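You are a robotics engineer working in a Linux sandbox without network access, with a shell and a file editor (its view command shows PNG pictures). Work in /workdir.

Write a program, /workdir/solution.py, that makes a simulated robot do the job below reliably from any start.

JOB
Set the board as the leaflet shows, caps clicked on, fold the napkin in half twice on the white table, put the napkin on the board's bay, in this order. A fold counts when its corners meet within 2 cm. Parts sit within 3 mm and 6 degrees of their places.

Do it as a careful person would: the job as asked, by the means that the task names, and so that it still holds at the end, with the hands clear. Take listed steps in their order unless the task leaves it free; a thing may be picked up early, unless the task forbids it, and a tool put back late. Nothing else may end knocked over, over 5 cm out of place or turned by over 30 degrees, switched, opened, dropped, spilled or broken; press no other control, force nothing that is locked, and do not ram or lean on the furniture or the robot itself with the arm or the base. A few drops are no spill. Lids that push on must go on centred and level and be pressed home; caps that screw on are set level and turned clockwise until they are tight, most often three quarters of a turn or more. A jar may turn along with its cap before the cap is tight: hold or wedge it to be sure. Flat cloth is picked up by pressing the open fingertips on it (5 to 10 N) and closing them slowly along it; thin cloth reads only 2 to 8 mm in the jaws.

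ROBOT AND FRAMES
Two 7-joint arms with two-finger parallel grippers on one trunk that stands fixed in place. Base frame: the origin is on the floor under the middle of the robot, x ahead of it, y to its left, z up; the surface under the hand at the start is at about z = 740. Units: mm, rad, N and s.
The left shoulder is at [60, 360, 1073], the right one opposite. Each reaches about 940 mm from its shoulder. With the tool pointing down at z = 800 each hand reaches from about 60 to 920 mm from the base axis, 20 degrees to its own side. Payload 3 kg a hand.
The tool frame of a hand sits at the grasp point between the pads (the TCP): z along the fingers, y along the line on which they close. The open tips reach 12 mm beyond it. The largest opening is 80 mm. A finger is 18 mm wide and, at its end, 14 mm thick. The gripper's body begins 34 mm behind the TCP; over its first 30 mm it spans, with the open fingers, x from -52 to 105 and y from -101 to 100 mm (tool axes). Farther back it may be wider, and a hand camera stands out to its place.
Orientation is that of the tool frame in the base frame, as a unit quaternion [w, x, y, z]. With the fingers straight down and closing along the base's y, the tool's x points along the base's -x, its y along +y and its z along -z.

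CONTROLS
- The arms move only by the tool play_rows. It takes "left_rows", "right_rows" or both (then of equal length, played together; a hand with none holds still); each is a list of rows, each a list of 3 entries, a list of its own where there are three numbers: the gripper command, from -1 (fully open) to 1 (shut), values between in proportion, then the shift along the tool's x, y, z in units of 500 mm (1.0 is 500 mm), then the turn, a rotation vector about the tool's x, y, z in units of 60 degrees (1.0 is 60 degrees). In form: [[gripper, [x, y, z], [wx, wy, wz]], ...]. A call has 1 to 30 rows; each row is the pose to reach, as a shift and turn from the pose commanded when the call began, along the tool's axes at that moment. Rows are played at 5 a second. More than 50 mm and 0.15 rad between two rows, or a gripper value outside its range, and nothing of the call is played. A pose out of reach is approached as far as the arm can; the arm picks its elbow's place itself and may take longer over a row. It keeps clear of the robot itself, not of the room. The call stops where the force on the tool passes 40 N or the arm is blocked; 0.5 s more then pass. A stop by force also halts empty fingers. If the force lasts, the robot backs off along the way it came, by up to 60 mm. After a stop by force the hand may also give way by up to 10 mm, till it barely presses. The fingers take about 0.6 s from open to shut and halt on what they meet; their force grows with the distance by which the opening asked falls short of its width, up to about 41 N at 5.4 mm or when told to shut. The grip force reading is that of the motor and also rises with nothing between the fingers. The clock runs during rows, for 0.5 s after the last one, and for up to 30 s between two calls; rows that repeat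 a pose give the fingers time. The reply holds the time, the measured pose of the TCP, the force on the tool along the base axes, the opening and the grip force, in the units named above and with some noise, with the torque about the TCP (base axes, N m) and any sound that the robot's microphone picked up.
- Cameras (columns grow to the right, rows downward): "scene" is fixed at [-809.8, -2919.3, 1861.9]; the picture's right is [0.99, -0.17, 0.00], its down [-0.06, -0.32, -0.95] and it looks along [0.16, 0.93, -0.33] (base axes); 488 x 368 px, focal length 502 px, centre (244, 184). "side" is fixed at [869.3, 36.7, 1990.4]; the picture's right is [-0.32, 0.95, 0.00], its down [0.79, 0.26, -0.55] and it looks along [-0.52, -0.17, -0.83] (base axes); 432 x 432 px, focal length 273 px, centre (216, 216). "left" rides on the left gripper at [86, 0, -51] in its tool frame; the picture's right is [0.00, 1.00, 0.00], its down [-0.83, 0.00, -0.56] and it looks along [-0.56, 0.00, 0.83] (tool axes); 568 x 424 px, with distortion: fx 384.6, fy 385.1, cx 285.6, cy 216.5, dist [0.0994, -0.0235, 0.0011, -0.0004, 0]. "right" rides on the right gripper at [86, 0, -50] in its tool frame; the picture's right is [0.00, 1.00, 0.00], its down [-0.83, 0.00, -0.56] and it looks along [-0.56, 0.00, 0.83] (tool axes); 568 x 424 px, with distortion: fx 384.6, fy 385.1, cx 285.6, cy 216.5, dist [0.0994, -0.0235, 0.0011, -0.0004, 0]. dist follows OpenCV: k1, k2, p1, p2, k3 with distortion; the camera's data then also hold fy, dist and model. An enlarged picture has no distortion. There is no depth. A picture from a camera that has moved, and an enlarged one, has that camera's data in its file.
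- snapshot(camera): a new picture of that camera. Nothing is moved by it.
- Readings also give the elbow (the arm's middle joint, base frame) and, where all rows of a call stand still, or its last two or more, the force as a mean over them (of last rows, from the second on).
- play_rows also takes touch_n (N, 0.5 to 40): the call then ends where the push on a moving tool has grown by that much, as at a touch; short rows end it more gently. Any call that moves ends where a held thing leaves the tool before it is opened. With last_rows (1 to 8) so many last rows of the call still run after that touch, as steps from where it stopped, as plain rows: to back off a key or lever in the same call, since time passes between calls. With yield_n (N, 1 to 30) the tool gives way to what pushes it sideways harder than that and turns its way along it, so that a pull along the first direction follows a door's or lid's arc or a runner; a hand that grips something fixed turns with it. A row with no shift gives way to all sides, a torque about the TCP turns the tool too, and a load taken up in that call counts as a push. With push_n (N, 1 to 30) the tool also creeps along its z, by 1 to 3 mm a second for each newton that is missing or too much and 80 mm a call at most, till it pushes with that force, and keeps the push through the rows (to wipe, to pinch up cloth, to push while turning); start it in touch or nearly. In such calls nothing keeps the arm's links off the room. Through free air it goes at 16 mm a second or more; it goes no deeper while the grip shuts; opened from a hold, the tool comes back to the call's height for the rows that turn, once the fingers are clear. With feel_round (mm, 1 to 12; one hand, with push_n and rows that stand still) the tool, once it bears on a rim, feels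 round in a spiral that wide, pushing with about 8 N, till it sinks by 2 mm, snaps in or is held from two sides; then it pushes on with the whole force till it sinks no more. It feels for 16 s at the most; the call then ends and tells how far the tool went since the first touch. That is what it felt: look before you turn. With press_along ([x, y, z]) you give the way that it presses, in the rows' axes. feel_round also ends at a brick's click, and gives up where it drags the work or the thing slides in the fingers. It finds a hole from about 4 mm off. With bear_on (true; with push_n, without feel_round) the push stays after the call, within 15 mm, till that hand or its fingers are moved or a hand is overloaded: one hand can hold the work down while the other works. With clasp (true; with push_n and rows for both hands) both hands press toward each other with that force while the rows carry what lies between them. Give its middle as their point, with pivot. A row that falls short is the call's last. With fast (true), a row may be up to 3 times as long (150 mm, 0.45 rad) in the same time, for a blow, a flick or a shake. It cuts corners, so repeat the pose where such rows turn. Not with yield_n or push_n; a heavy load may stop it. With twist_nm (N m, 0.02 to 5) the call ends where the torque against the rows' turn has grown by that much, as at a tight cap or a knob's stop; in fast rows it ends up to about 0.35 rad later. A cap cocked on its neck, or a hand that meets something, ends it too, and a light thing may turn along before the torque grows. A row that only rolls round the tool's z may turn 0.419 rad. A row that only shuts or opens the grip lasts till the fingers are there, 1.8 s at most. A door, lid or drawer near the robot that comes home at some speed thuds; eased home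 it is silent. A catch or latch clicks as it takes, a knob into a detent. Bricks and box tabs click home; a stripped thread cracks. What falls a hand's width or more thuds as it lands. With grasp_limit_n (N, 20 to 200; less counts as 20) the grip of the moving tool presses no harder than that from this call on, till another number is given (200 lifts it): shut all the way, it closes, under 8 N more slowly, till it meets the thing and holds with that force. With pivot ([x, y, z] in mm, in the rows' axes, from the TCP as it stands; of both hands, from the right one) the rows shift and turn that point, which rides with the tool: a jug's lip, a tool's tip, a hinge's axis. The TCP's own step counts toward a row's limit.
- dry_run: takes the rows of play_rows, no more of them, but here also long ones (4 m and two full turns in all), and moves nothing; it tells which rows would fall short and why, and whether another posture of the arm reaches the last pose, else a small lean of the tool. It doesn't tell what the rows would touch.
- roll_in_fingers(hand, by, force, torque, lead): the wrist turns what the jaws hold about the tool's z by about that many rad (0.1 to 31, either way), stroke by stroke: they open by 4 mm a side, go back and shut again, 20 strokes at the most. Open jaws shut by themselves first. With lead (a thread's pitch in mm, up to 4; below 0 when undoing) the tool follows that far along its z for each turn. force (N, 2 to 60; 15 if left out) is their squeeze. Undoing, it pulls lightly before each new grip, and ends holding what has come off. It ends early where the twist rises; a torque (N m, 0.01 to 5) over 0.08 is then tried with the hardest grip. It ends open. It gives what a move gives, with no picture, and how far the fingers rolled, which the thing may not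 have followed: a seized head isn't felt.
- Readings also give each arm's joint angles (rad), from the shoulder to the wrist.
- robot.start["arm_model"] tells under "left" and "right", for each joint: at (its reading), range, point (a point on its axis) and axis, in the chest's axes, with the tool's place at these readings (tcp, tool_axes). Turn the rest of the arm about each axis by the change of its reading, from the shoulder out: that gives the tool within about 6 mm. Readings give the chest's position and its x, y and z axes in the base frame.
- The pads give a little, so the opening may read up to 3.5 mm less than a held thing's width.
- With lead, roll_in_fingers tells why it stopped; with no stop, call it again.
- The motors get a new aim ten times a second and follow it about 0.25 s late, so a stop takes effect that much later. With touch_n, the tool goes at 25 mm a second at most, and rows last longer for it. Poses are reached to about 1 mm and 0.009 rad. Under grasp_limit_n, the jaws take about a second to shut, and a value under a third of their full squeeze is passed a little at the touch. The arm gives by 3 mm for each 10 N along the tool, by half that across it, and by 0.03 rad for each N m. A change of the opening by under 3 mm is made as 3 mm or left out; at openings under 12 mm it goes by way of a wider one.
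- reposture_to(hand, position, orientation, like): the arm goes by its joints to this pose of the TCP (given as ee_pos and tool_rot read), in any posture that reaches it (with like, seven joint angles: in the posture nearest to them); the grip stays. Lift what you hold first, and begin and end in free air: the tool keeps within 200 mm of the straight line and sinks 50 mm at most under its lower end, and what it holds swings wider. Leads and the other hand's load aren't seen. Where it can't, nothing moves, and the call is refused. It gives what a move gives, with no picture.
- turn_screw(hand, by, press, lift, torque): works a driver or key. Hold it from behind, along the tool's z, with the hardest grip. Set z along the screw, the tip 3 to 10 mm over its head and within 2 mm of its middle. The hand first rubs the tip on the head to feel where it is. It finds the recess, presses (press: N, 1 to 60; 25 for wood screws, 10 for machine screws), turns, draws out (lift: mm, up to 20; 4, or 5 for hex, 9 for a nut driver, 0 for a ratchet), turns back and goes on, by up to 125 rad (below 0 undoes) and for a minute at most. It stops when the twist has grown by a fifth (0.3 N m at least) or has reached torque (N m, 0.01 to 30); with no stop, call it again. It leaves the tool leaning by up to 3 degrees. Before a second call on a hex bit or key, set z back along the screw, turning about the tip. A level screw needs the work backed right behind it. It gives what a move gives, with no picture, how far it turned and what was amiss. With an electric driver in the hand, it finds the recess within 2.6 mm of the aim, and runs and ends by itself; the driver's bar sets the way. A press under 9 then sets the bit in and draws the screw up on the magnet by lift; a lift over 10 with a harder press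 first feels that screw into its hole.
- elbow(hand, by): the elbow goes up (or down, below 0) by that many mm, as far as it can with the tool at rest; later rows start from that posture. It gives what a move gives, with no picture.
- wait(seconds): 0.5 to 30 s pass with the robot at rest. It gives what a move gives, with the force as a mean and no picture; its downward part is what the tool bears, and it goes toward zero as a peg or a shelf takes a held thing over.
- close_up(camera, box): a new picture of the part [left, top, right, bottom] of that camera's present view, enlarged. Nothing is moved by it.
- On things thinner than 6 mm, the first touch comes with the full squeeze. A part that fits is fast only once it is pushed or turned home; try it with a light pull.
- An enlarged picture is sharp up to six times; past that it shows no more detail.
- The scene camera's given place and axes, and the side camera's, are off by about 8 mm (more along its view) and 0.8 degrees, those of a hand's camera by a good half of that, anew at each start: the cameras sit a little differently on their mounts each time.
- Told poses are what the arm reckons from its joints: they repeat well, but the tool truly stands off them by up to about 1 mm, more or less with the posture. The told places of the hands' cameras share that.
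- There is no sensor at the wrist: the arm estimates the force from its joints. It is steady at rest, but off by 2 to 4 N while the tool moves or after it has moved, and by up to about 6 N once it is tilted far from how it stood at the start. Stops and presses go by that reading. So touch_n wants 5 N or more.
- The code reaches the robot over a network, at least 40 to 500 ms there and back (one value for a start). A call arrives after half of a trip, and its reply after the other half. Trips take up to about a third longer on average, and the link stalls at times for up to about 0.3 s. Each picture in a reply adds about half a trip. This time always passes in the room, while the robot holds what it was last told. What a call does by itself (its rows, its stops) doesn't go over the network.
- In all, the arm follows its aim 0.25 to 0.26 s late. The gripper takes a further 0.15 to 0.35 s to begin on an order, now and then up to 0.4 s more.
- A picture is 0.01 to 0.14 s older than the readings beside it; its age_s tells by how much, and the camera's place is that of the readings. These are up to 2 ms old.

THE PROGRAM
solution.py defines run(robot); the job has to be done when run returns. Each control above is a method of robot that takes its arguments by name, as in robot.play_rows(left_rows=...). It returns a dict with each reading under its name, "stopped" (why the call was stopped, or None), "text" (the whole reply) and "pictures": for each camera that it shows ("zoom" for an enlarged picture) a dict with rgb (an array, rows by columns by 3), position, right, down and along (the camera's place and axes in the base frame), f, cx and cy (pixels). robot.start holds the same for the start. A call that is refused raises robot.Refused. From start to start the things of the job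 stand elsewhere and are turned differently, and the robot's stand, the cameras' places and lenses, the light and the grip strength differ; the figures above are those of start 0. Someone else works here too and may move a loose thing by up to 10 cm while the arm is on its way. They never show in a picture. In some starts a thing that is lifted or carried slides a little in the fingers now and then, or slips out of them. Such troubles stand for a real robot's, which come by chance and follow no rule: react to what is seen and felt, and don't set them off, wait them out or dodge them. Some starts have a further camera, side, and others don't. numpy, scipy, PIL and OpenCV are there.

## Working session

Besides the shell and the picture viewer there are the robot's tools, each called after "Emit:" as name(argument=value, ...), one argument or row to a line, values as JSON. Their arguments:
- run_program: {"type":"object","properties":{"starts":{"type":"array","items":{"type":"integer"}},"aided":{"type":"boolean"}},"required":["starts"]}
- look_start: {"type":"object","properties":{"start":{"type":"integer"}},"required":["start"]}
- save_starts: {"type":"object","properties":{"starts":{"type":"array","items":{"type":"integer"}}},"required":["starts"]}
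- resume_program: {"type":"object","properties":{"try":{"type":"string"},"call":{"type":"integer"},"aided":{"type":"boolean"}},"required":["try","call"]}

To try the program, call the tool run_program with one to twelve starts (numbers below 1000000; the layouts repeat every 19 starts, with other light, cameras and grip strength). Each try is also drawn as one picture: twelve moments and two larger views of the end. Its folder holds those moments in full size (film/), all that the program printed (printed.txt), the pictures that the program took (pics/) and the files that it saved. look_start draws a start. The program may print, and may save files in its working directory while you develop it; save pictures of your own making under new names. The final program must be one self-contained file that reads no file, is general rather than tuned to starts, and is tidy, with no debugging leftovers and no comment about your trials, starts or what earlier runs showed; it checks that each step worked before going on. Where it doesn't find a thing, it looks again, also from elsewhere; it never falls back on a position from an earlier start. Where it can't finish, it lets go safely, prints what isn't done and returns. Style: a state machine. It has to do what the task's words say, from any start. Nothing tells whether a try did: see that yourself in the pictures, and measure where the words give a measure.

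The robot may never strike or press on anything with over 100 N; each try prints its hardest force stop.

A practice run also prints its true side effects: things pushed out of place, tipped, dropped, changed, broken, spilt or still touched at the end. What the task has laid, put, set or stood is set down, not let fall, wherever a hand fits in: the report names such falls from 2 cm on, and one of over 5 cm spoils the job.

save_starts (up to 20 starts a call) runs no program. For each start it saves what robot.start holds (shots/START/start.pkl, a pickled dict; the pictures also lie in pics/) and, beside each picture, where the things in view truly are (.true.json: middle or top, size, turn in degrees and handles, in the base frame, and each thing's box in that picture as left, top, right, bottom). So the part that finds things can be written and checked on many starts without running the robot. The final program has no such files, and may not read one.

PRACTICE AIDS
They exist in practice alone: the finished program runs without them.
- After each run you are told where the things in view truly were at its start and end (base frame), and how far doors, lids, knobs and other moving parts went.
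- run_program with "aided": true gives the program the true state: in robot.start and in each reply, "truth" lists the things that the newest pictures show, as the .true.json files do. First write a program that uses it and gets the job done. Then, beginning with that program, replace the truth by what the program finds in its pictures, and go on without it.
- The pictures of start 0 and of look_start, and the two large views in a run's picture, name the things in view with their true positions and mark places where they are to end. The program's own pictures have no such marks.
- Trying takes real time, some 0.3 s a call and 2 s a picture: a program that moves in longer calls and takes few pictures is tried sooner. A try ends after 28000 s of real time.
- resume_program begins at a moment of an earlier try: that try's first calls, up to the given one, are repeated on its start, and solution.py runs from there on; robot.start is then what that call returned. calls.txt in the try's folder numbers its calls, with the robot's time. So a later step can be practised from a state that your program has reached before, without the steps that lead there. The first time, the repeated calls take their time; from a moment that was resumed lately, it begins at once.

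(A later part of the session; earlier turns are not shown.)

View /workdir/v/a.png

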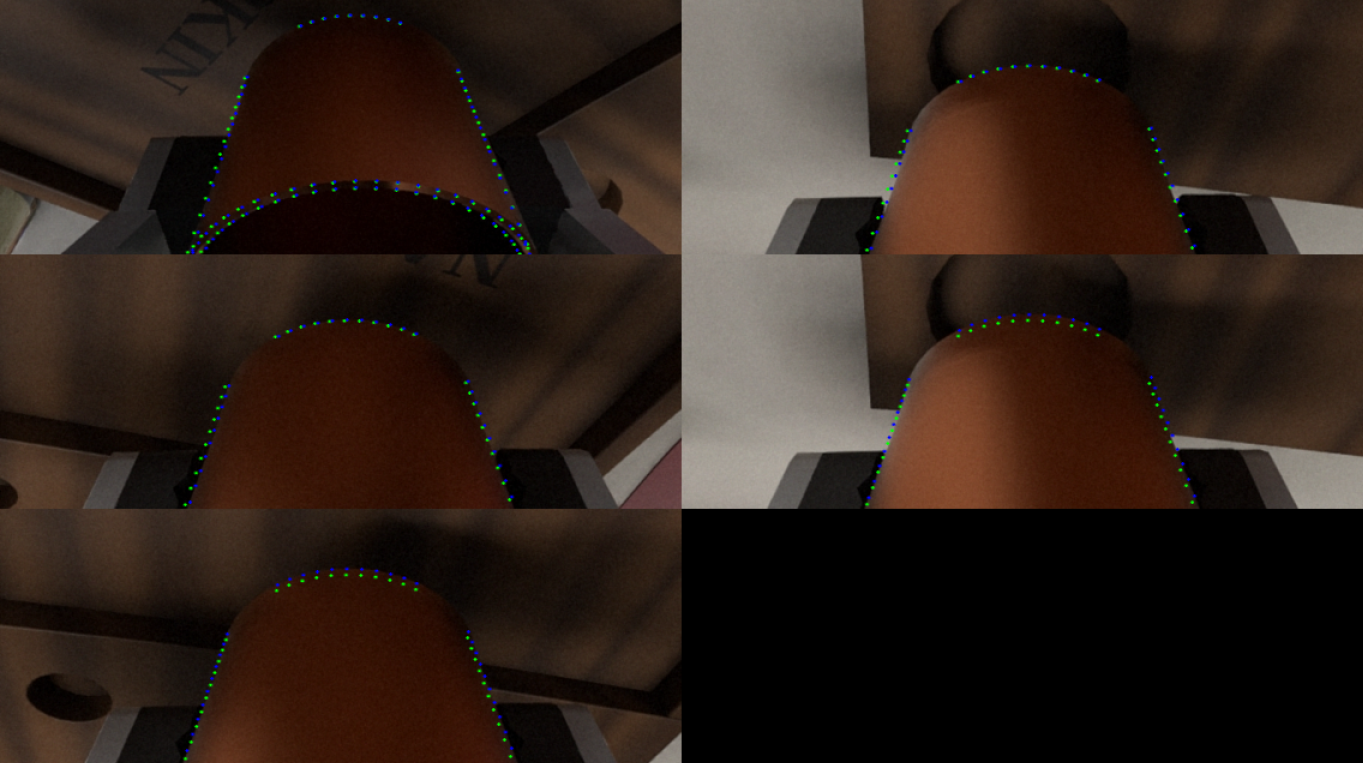

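```bash
cd /workdir; ls; wc -l src/*.py; cat build.sh
```

```text
align.pkl
all_truth.txt
base0.py
base1.py
bt.py
build.sh
c1.py
c2.py
cal0.py
cl.py
cmp.py
core.py
cp.py
cs.py
cv.py
debug.py
dev.py
ds.py
e1.py
ed.py
exp.py
exp2.py
exp3.py
exp4.py
exp5.py
exp6.py
exp7.py
exp8.py
exp9.py
exp_cloth.py
h_cloth.py
h_mix.py
h_track.py
h_var.py
lay.py
layouts.pkl
lg.sh
mklay.py
mont.py
mounts.pkl
par.py
pics
ps.py
ps2.py
ps3.py
pz.py
runs
shots
sn.py
solution.py
src
src_v2
src_v3
src_v4
src_v5
src_v6
src_v7
src_v8
src_v9
st.sh
start0
t1.py
t10.py
t11.py
t12.py
t13.py
t14.py
t15.py
t16.py
t17.py
t18.py
t19.py
t2.py
t20.py
t21.py
t22.py
t23.py
t24.py
t25.py
t26.py
t27.py
t28.py
t29.py
t3.py
t30.py
t31.py
t32.py
t33.py
t34.py
t35.py
t36.py
t37.py
t38.py
t39.py
t4.py
t40.py
t41.py
t42.py
t5.py
t6.py
t7.py
t8.py
t9.py
t_cal.py
t_col.py
t_det.py
t_fit.py
t_ring.py
v
vl.py
zm.py
   59 src/00_head.py
  197 src/10_arms.py
  120 src/20_view.py
  160 src/30_board.py
  336 src/40_parts.py
  139 src/50_room.py
   66 src/60_cloth.py
  180 src/70_work.py
  523 src/75_setting.py
  182 src/80_folding.py
   56 src/90_job.py
 2018 total
#!/bin/bash
# build.sh final | build.sh [hook files]
cd /workdir; cat src/*.py > core.py
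if [ "$1" = final ]; then cp core.py solution.py; else
python - "$@" <<'P'
import sys,re
s=open('core.py').read(); names=''.join('return self.%s\n'%n for n in set(re.findall(r'return self\.(\w+)\n',s)))
open('solution.py','w').write(s+'\nSOURCE = %r\n'%names+open('debug.py').read()+''.join(open(f).read() for f in sys.argv[1:]))
P
fi; python -c "import solution"
```

```bash
cd /workdir; cat src/75_setting.py
```

```text
# ---------------------------------------------------------------- setting the board

RETRY_OFFSETS = [(0, 0), (0, 0), (-1.3, 0), (1.3, 0), (0, 1.3), (0, -1.3)]     # ahead of the hand, and to its left


@dataclass
class Plan:
    """How one hand takes a part and where it sets it down."""
    hand: str
    pick: np.ndarray
    put: np.ndarray
    goal: Place
    final: bool
    cost: float


def tilt_for(held, axis, yaw):
    """The tilt of the hand at which what it holds has that axis."""
    tilt = np.arctan2(-held.axis[0], -held.axis[2]) - np.arctan2(axis @ level(yaw), axis[2])
    return (np.degrees(tilt) + 180) % 360 - 180


def tips_depth(tilt):
    """How far the fingertips reach below the grasp point."""
    return 12 * np.cos(np.radians(tilt)) + 9 * abs(np.sin(np.radians(tilt)))


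def in_tool_axes(place, pose):
    return Place((place.foot - pose[:3]) @ axes_of(pose), place.axis @ axes_of(pose))


def in_base_axes(held, pose):
    return Place(pose[:3] + axes_of(pose) @ held.foot, axes_of(pose) @ held.axis)


def pose_for(held, goal, yaw):
    """The pose of the hand that brings what it holds to the goal."""
    pose = pose_of(goal.foot, yaw, tilt_for(held, goal.axis, yaw))
    return shifted(pose, -axes_of(pose) @ held.foot)


class Setting(Workplace):
    """The states that put the parts in their places."""

    def __init__(self, robot):
        super().__init__(robot)
        self.part = None
        self.plan = None
        self.origin = None      # where the part was taken from
        self.gripped = None     # the place of the part in the tool's axes as it was taken
        self.held = None        # the same as it is now
        self.doubtful = {"stopper", "cap"}      # parts of which it is not sure which way up they are
        self.guesses = []       # where the search has already thought to see the missing part
        self.trust = 0.0        # the evidence for the way in which the cap is taken to point

    def best_guess(self, near):
        """Look round a point from two sides; returns the likeliest place of the missing part there, with its match."""
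        part, hand = self.part, nearer_hand(near)
        views = [self.look(hand, near, 330, arm_heading(hand, near) + angle, -10) for angle in (-35, 35)]
        others = [obstacle for name, place in self.places.items() for obstacle in part_obstacles(PARTS[name], place)]
        holes = [on_board(self.board, x, y) for x, y, _ in RECESSES.values()]
        found = []
        for score, place in scan(views, self.whites[hand], part, self.board, near, 140):
            middle = place.point(part.height / 2)
            score -= 0.06 * sum(norm(middle - guess) < 20 for guess in self.guesses)
            score -= 0.08 * any(norm(place.foot - hole) < 15 for hole in holes)     # a recess looks alike
            free = all(obstacle.gaps(middle)[0] > 5 for obstacle in others)
            if free and not any(self.taken(view, part, place) for view in views):
                found.append((score, place))
        return max(found, key=lambda guess: guess[0], default=(0, None))

    def search(self):
        """Look closely for a missing part, standing or lying: first where it was last, then all over."""
        part = self.part
        spots = [on_board(self.board, x, y) for x in (150, -80) for y in (-170, 40, 250, 460)]
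        if part.name in self.lost:
            last = self.lost[part.name]
            spots = [last] + sorted(spots, key=lambda spot: norm(spot[:2] - last[:2]))
        least = 0.17 if part.clear else 0.21
        for near in spots:
            score, place = self.best_guess(near)
            if least - 0.04 < score <= least and norm((place.point(part.height / 2) - near)[:2]) > 50:
                score, place = self.best_guess(place.point(part.height / 2))
            if score > least:
                self.guesses.append(place.point(part.height / 2))
                self.places[part.name] = place
                return self.examine
        self.guesses = []
        raise Failed(f"the {part.name} is nowhere to be seen")

    def examine(self):
        """Look at a part closely from two sides, to tell whether it stands, lies or is upside down."""
        part, believed = self.part, self.places[self.part.name]
        middle = believed.point(part.height / 2)
        options = []
        for hand in HANDS:
            poses = [camera_pose(middle, 140 + part.height - tilt, yaw, tilt)
                     for yaw in free_yaws(hand, middle)[::2] for tilt in (5, 15, 25)]
            poses = self.ranked(hand, poses, OPEN, self.obstacles(), apart=65)
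            options.append((sum(cost - 100 for cost, _ in poses), hand, [pose for _, pose in poses]))
        _, hand, poses = min(options, key=lambda option: option[0])
        self.doubtful.discard(part.name)
        self.trust = 0.0
        if poses:
            views = [self.look_from(hand, pose) for pose in poses]
            found = scan(views, self.whites[hand], part, self.board, middle, 12 + part.height / 2)
            if not found or found[0][0] < (0.17 if part.clear else 0.2):
                self.lose(part, self.lost.get(part.name, middle))
                raise Failed(f"the {part.name} is not where it was seen")
            self.places[part.name] = max(found, key=lambda guess: guess[0] + 0.025 * guess[1].axis @ believed.axis)[1]
        return self.choose

    def pick_pose(self, part, yaw, tilt):
        """The pose in which the fingers hold the part where it is; they close across a leaning one."""
        place = self.places[part.name]
        if abs(place.axis[2]) < 0.99:
            yaw += (heading(place.axis) - yaw + 90) % 180 - 90
        point = place.point(part.grip_height if place.axis[2] > -0.9 else part.height / 3)
        return pose_of(vec(*point[:2], max(point[2], ground(self.board, point) + tips_depth(tilt) + 2.5)), yaw, tilt)

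    def ranked(self, hand, poses, opening, obstacles, apart=50):
        """Of poses to come straight down to, the best few that differ, with their costs."""
        if not poses:
            return []
        gaps = clearance(carried(hand_points(opening), poses), obstacles)
        costs = np.maximum(0, 16 - gaps) ** 2 / 6
        for i, pose in enumerate(poses):
            costs[i] += abs(pose[3] - arm_heading(hand, pose)) / 15
            costs[i] += max(strain(hand, shifted(pose, z * UP), 30) for z in (0, 100)) / 3
        best = []
        for i in np.argsort(costs):
            new = all(abs(poses[i][3] - pose[3]) > apart for _, pose in best)
            if new and gaps[i] > 2.5 and strain(hand, poses[i], 0) == 0:
                best.append((costs[i], poses[i]))
        return best[:2]

    def picks(self, hand, part, obstacles):
        """The ways in which a hand can take a part, with their costs."""
        place = self.places[part.name]
        yaws = free_yaws(hand, place.foot)
        for tilt in (0, 7, 14, 21, 27, 34, -10, -20, -30, -39) if place.upright else range(-60, 31, 5):
            poses = [self.pick_pose(part, yaw, tilt) for yaw in (yaws if abs(place.axis[2]) >= 0.99 else yaws[::9])]
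            poses = [pose for pose in poses if yaws[0] <= pose[3] <= yaws[-1]]
            yield from self.ranked(hand, poses, min(OPEN, part.grip_width + 16), obstacles)

    def effort(self, part, seated=()):
        """About what it costs to take a part, once some others are seated."""
        obstacles, least = self.obstacles(part.name, seated), np.inf
        for cost, _ in (pick for hand in HANDS for pick in self.picks(hand, part, obstacles)):
            least = min(least, cost)
            if least < 20:
                break
        return least

    def waiting(self):
        return [part for part in PARTS.values() if part.name not in self.home]

    def next_part(self):
        """The next part of the leaflet; but first one that is missing, or that the others are about to shut in."""
        waiting = self.waiting()
        missing = [part for part in waiting if part.name not in self.places]
        if missing:
            return missing[0]
        for i, part in enumerate(waiting):
            later = self.effort(part, waiting[:i])
            if later > 30 and self.effort(part) < later - 10:
                return part
        return waiting[0]

    def free_spots(self):
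        """Spots in the bay where the part can be set aside."""
        spots = [on_board(self.board, x, y, BAY_FLOOR) for x, y in BAY_SPOTS]
        others = [place.foot for name, place in self.places.items() if name != self.part.name]
        return [spot for spot in spots if all(norm((spot - foot)[:2]) > 65 for foot in others)][:2]

    def goals(self):
        """Where the part may be put, as (point, lean of its axis, cost, whether that is its place).

        A part that has to be turned over need not be brought quite upright: its weight does the rest.
        """
        part, place = self.part, self.places[self.part.name]
        spots = self.free_spots()
        here = place.point(part.height / 2)
        here = vec(*here[:2], ground(self.board, here))
        goals = [(self.seat_of(part).foot, 0, 0, True)] * (part is self.waiting()[0])
        if place.upright:
            return goals + [(spot, 0, 22, False) for spot in spots if here[2] != BAY_FLOOR]
        for point, cost in ((here, 20), (spots[0], 25)):
            goals += [(point, lean, cost + abs(lean), False) for lean in part.steady * span(1, 0.25)]
        lying = [(spots[0], 90)] + [(here, 80)] * (max(part.slants) > 10)
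        return goals + [(point, sign * lean, cost + lean - 90, False)
                        for point, cost in lying for sign in (-1, 1) for lean in (90, 100, 105, 110)]

    def put_pose(self, held, point, lean, yaw):
        """The pose that holds the part on a point with that lean; a lying part may have to drop a little."""
        rest = self.part.resting(turn("z", yaw) @ turn("y", lean) @ UP)
        pose = pose_for(held, Place(point + rest.foot, rest.axis), yaw)
        return at_height(pose, max(pose[2], point[2] + tips_depth(pose[4]) + 4)) if abs(lean) >= 90 else pose

    def plans(self, hand):
        part, place = self.part, self.places[self.part.name]
        obstacles, goals = self.obstacles(without=part.name), self.goals()
        for pick_cost, pick in self.picks(hand, part, obstacles):
            held = in_tool_axes(place, pick)
            for point, lean, extra, final in goals:
                slant = self.put_pose(held, point, lean, 0)[4]
                if not (-40 < slant < 28 if final else -62 < slant < 36):
                    continue
                yaws = free_yaws(hand, point)[::1 if final else 3]
                puts = [self.put_pose(held, point, lean, yaw) for yaw in yaws]
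                for cost, put in self.ranked(hand, puts, part.grip_width + 10, obstacles):
                    cost += pick_cost + extra + (0.3 if final or place.upright else 0.05) * abs(slant)
                    yield Plan(hand, pick, put, in_base_axes(held, put), final, cost)

    def feasible(self, plan):
        self.make_room(plan.hand)
        over_pick, over_put = shifted(plan.pick, 80 * UP), shifted(plan.put, (self.part.depth + 30) * UP)
        return self.arms.can_follow(plan.hand, [over_pick, plan.pick, over_pick, over_put, plan.put])

    def choose(self):
        """Take the next part and plan which hand moves it, and how."""
        if not self.surveyed:
            return self.find_board
        if not self.waiting():
            return self.check_board
        self.part = self.next_part()
        if self.part.name not in self.places:
            return self.search
        if self.part.name in self.doubtful:
            return self.examine
        self.tries[self.part.name] += 1
        if self.tries[self.part.name] > 12:
            return self.finish
        plans = sorted((plan for hand in HANDS for plan in self.plans(hand)), key=lambda plan: plan.cost)
        self.plan = next(filter(self.feasible, plans[:25]), None)
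        return self.approach if self.plan else self.fetch

    def rough_plans(self, hand):
        """Plans, each with an opening, to take a lying part any way round and lay it in the bay."""
        part, place = self.part, self.places[self.part.name]
        middle, spot = place.point(part.height / 2), self.free_spots()[0]
        floor = float(ground(self.board, middle))
        obstacles = self.obstacles(without=part.name)
        for yaw in free_yaws(hand, middle)[::2]:
            along = abs(place.axis @ level(yaw + 90))
            opening = part.height * along + 2 * part.radius * np.sqrt(1 - along ** 2) + 9
            picks = [pose_of(vec(*middle[:2], max(middle[2], floor + tips_depth(tilt) + 2.5)), yaw, tilt)
                     for tilt in (0, 12, 24, -12, -24, -36) if opening < OPEN]
            for cost, pick in self.ranked(hand, picks, opening, obstacles):
                puts = [pose_of(spot + (pick[2] - floor) * UP, angle, pick[4]) for angle in free_yaws(hand, spot)[::3]]
                for more, put in self.ranked(hand, puts, OPEN, obstacles)[:1]:
                    goal = in_base_axes(in_tool_axes(place, pick), put)
                    yield Plan(hand, pick, put, goal, False, cost + more + opening / 2), opening

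    def fetch(self):
        """Bring an awkwardly lying part to the bay, where there is room to take it properly."""
        part, arms = self.part, self.arms
        place = self.places[part.name]
        plans = [] if place.upright else [plan for hand in HANDS for plan in self.rough_plans(hand)]
        self.plan, opening = next((plan for plan in sorted(plans, key=lambda plan: plan[0].cost)[:25]
                                   if self.feasible(plan[0])), (None, None))
        if self.plan is None:
            raise Failed(f"no hand gets at the {part.name}")
        hand, pick, put = self.plan.hand, self.plan.pick, self.plan.put
        self.travel(hand, shifted(pick, (2 * part.radius + 20) * UP))
        arms.grip(hand, opening, opening)
        self.lose(part, place.foot)
        if arms.move(hand, pick, step=5, touch_n=8):
            raise Failed(f"the {part.name} is not between the fingers")
        arms.grip(hand, 0, 0, grasp_limit_n=28)
        if arms.width(hand) < 4:
            raise Failed(f"the fingers missed the {part.name}")
        self.held, self.origin = in_tool_axes(place, pick), None
        way = route(hand, pick, shifted(put, MARGIN * UP), self.bulk(), self.obstacles(without=part.name), 0.8)
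        arms.move(hand, *way, step=15)
        arms.move(hand, shifted(put, -2 * UP), step=3, touch_n=6)
        return self.release

    def refresh(self, part, view, reach):
        """Measure a part's place again; returns whether it is still about there."""
        place = self.places[part.name]
        if abs(place.axis[2]) > 0.99:
            foot, score = fit_place(view, part, place.foot, place.axis, reach)
            axis = place.axis
        else:
            foot, axis, score = fit_pose([view], part, place.foot, place.axis, np.diag([reach, reach, 1]) / 3,
                                         [6 * UP], place.point(part.height / 2))
        there = score > part.least_match * (0.5 if part.clear and not place.upright else 1)
        if there:
            self.places[part.name] = Place(foot, axis)
        return there

    def approach(self):
        """Hover over the part and see whether it is still there."""
        part, hand = self.part, self.plan.hand
        place = self.places[part.name]
        top = max(place.foot[2], place.point(part.height)[2])
        hover = at_height(self.plan.pick, max(top + 70, self.plan.pick[2] + 85))
        view = self.look_from(hand, pose_of(hover[:3], hover[3], max(hover[4], 0)))
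        if not self.refresh(part, view, 9.0):
            self.lose(part, place.foot)
            raise Failed(f"the {part.name} is not where it was seen")
        place = self.places[part.name]
        if part.name == "cap":
            self.trust += right_way_round(view, part, place)
            if self.trust < 0:
                self.trust = -self.trust
                self.places[part.name] = Place(place.point(part.height), -place.axis)
                return self.choose
        self.lost.pop(part.name, None)
        self.travel(hand, hover)
        return self.grasp

    def grasp(self):
        part, hand, arms = self.part, self.plan.hand, self.arms
        pick = self.pick_pose(part, *self.plan.pick[3:5])
        arms.openings[hand] = min(OPEN, part.grip_width + 16)
        arms.move(hand, shifted(pick, 42 * UP), shifted(pick, 42 * UP), step=25)
        place = self.places[part.name]
        there = self.refresh(part, self.view(hand), 3.0)
        pick = self.pick_pose(part, *pick[3:5])
        if not there or arms.move(hand, pick, step=5, touch_n=8):
            self.lose(part, place.foot)
            raise Failed(f"the {part.name} is not under the fingers")
        arms.grip(hand, 0, 0, grasp_limit_n=28)
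        arms.clicked = False
        self.origin = self.places.pop(part.name)
        held = in_tool_axes(self.origin, arms.pose(hand))
        self.held = self.gripped = Place(held.foot * vec(1, 0, 1), unit(held.axis * vec(1, 0, 1)))
        if abs(arms.width(hand) + 1.5 - part.grip_width) > 5:
            raise Dropped(f"the fingers missed the {part.name}")
        return self.carry

    def depth(self):
        return self.part.depth if self.plan.final else 0.0

    def over_goal(self, height):
        goal = self.seat_of(self.part) if self.plan.final else self.plan.goal
        return shifted(pose_for(self.held, goal, self.plan.put[3]), height * UP)

    def move_held(self, *poses, **options):
        hand = self.plan.hand
        touched = self.arms.move(hand, *poses, **options)
        if self.arms.width(hand) < self.part.grip_width - 8:
            raise Dropped("it slipped out of the fingers")
        return touched

    def bulk(self):
        """Points on the hand and on the part that it holds, in the tool's axes."""
        ends = [self.held.point(height) + circle(self.held.axis, self.part.radius) for height in (0, self.part.height)]
        return np.concatenate([hand_points(self.arms.width(self.plan.hand)), *ends])

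    def carry(self):
        """Carry the part low and gently, so that little can happen to it."""
        hand, self.tries["seat"] = self.plan.hand, 0
        goal = self.over_goal(self.depth() + MARGIN)
        way = route(hand, self.arms.pose(hand), goal, self.bulk(), self.obstacles(), 0.8)
        self.move_held(way[0], step=8)
        self.move_held(*way[1:], way[-1], step=20)
        return self.align

    def align(self):
        """Over the seat: measure it, and how the part lies in the fingers, in one picture."""
        part, hand = self.part, self.plan.hand
        self.arms.settle(hand)
        view, now = self.view(hand), self.arms.pose(hand)
        board, _, share = fit_board([view], self.board, reaches=(4, 2, 1))
        if share < 0.4 and self.plan.final and not part.host:
            board, _, share = fit_board([view], self.board)
            if share < 0.3:
                self.surveyed = False
                raise Failed("the board is not where it was")
        if share > 0.4 and self.plan.final:
            self.board = board
        if part.host and self.plan.final:
            self.refresh(PARTS[part.host], view, 3.0)
        self.measure_hold(view, now)
        return self.set_down

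    def measure_hold(self, view, now):
        """Find how far the part has slid down in the fingers, then how it is shifted and turned in them."""
        part, place = self.part, in_base_axes(self.gripped, now)
        drop = np.argmax([fit_place(view, part, place.foot - drop * UP, place.axis, 1.5, 0.25)[1] - 0.05 * (drop > 0)
                          for drop in range(24)])
        side, foot = axes_of(now)[:, 1], place.foot - drop * UP
        ahead = np.cross(side, UP)
        firm, loose = (fit_pose([view], part, foot, place.axis, [along * ahead, 0.8 * side, along * UP],
                                [swing * side, 0.6 * ahead], now[:3]) for along, swing in ((0.25, 0.15), (2, 4)))
        margin = 0.0 if drop > 4 or self.tries["seat"] % 2 else 0.12
        foot, axis, score = loose if loose[2] > firm[2] + margin else firm
        if score < 0.12:
            raise Failed(f"the {part.name} has turned in the fingers")
        self.held = in_tool_axes(Place(foot, axis), now)

    def aim(self, height, offset):
        """Come down in short steps to a height over the goal, evening out the arm's errors; tells of a touch."""
        hand = self.plan.hand
        for above, gain in ((12, 1.0), (6, 0.6), (0, 0.5), (0, 0.5), (0, 0.5)):
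            now, goal = self.arms.pose(hand), shifted(self.over_goal(height + above), offset)
            miss = in_base_axes(self.held, goal).foot - in_base_axes(self.held, now).foot
            if norm(miss[:2]) < 0.4 and abs(miss[2]) < 1.5:
                break
            target = goal if gain == 1 else shifted(now, miss * vec(gain, gain, 1))
            if self.move_held(target, target, step=10, touch_n=7):
                return True
        return False

    def set_down(self):
        """Lower the part till it touches; if it has not sunk into its seat, lift it and aim again."""
        part, hand, arms = self.part, self.plan.hand, self.arms
        tries, depth = self.tries["seat"], self.depth()
        offset = turn("z", self.plan.put[3]) @ vec(*RETRY_OFFSETS[tries], 0)
        touched = self.aim(depth + 3, offset)
        if depth > 25 and not touched:
            touched = self.aim(4, offset)
        if not touched:
            now = arms.pose(hand)
            slide = max(0.0, (in_base_axes(self.gripped, now).foot - in_base_axes(self.held, now).foot)[2])
            self.move_held(at_height(now, self.over_goal(-3 - slide)[2]), step=2, touch_n=5.5)
        if not self.plan.final or arms.clicked or self.has_sunk():
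            return self.release
        self.tries["seat"] += 1
        self.move_held(at_height(arms.pose(hand), self.over_goal(depth + MARGIN)[2]), step=6)
        if self.tries["seat"] < len(RETRY_OFFSETS):
            return self.align
        raise Failed(f"the {part.name} does not go into its place")

    def has_sunk(self):
        """Whether the part has touched down in its seat. If the hand is too high, it is on the rim or has slid."""
        part, hand = self.part, self.plan.hand
        now = self.arms.pose(hand)
        short = in_base_axes(self.gripped, now).foot[2] - part.seat_z
        if short < 5:
            return True
        view, place = self.view(hand), in_base_axes(self.held, now)
        inside, on_rim, *elsewhere = (fit_place(view, part, vec(*place.foot[:2], part.seat_z + z), place.axis, 2.4)[1]
                                      for z in (0, min(part.depth, short), *np.arange(short, 4, -2)))
        return inside > max(on_rim + 0.04, 0.85 * max(elsewhere), 0.2)

    def let_go(self, hand, rise):
        self.arms.grip(hand, *[min(OPEN, self.arms.width(hand) + 12)] * 2)
        self.held = None
        self.arms.shift(hand, rise * UP, step=10)

    def release(self):
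        part, hand = self.part, self.plan.hand
        place = self.places[part.name] = self.seat_of(part) if self.plan.final else self.plan.goal
        self.lost.pop(part.name, None)
        self.guesses = []
        self.let_go(hand, 42)
        if place.axis[2] > 0.999:
            return self.inspect
        self.doubtful.add(part.name)
        return self.choose

    def inspect(self):
        """See that the part has stayed where it was put."""
        part, hand = self.part, self.plan.hand
        meant = self.places[part.name]
        self.arms.openings[hand] = OPEN
        self.arms.shift(hand, 35 * UP)
        self.arms.settle(hand)
        if not self.refresh(part, self.view(hand), 6.0):
            self.lose(part, meant.foot)
            raise Failed(f"the {part.name} did not stay where it was put")
        miss = norm(self.places[part.name].foot - meant.foot)
        allowed = 1.5 if part.name == "carafe" and self.tries[part.name] < 3 else 2.8
        if self.plan.final and (miss < allowed or self.arms.clicked):
            if part.click_force and not self.arms.clicked:
                return self.press
            self.home.append(part.name)
        return self.choose

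    def press(self):
        """Press the stopper or the cap with the shut fingers till it clicks."""
        part, arms = self.part, self.arms
        tips = self.places[part.name].point(part.height + 12.5)
        options = [(cost + 5 * (hand != self.plan.hand), hand, pose) for hand in HANDS for cost, pose in self.ranked(
            hand, [pose_of(tips, yaw) for yaw in free_yaws(hand, tips)], 0, self.obstacles(without=part.name))]
        if not options:
            raise Failed(f"no hand can press the {part.name}")
        _, hand, pose = min(options, key=lambda option: option[0])
        self.plan.hand = hand
        self.travel(hand, shifted(pose, 45 * UP))
        arms.grip(hand, 0, 0)
        arms.move(hand, shifted(pose, 8 * UP), step=10)
        arms.move(hand, shifted(pose, -2 * UP), step=2, touch_n=5.5)
        for force in (part.click_force, part.click_force + 4, 30):
            arms.grip(hand, *[0] * 10, push_n=force)
            if arms.clicked:
                break
        arms.shift(hand, (0.55 * force + 30) * UP, step=8)
        if not arms.clicked:
            raise Failed(f"the {part.name} did not click")
        return self.inspect

    def check_board(self):
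        """See from above that all parts still stand in their places."""
        middle = on_board(self.board, 95, 0)
        views = [self.look("right", middle, 340, arm_heading("right", middle) + angle) for angle in (-20, 20)]
        hosts = [part.host for part in PARTS.values() if part.click_force]
        for part in PARTS.values():
            seat = self.places[part.name].foot
            fits = [fit_place(view, part, seat, reach=5.0) for view in views]
            if part.name not in hosts and not any(norm(foot - seat) < 3.5 and score > 0.2 for foot, score in fits):
                self.home.remove(part.name)
                self.lose(part, seat)
                raise Failed(f"the {part.name} has left its place")
        return self.finish if "napkin" in self.home else self.look_at_napkin

    def put_back(self):
        """Get rid of a part that the fingers still hold: where it came from, or else straight down."""
        plan, arms = self.plan, self.arms
        if self.origin and plan.goal is not self.origin:
            self.plan = Plan(plan.hand, plan.pick, plan.pick, self.origin, False, 0)
            return self.carry
        self.origin = None
        arms.move(plan.hand, at_height(arms.pose(plan.hand), TABLE + 14), step=5, touch_n=6)
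        self.lose(self.part, in_base_axes(self.held, arms.pose(plan.hand)).foot)
        self.let_go(plan.hand, 60)
        return self.choose
```

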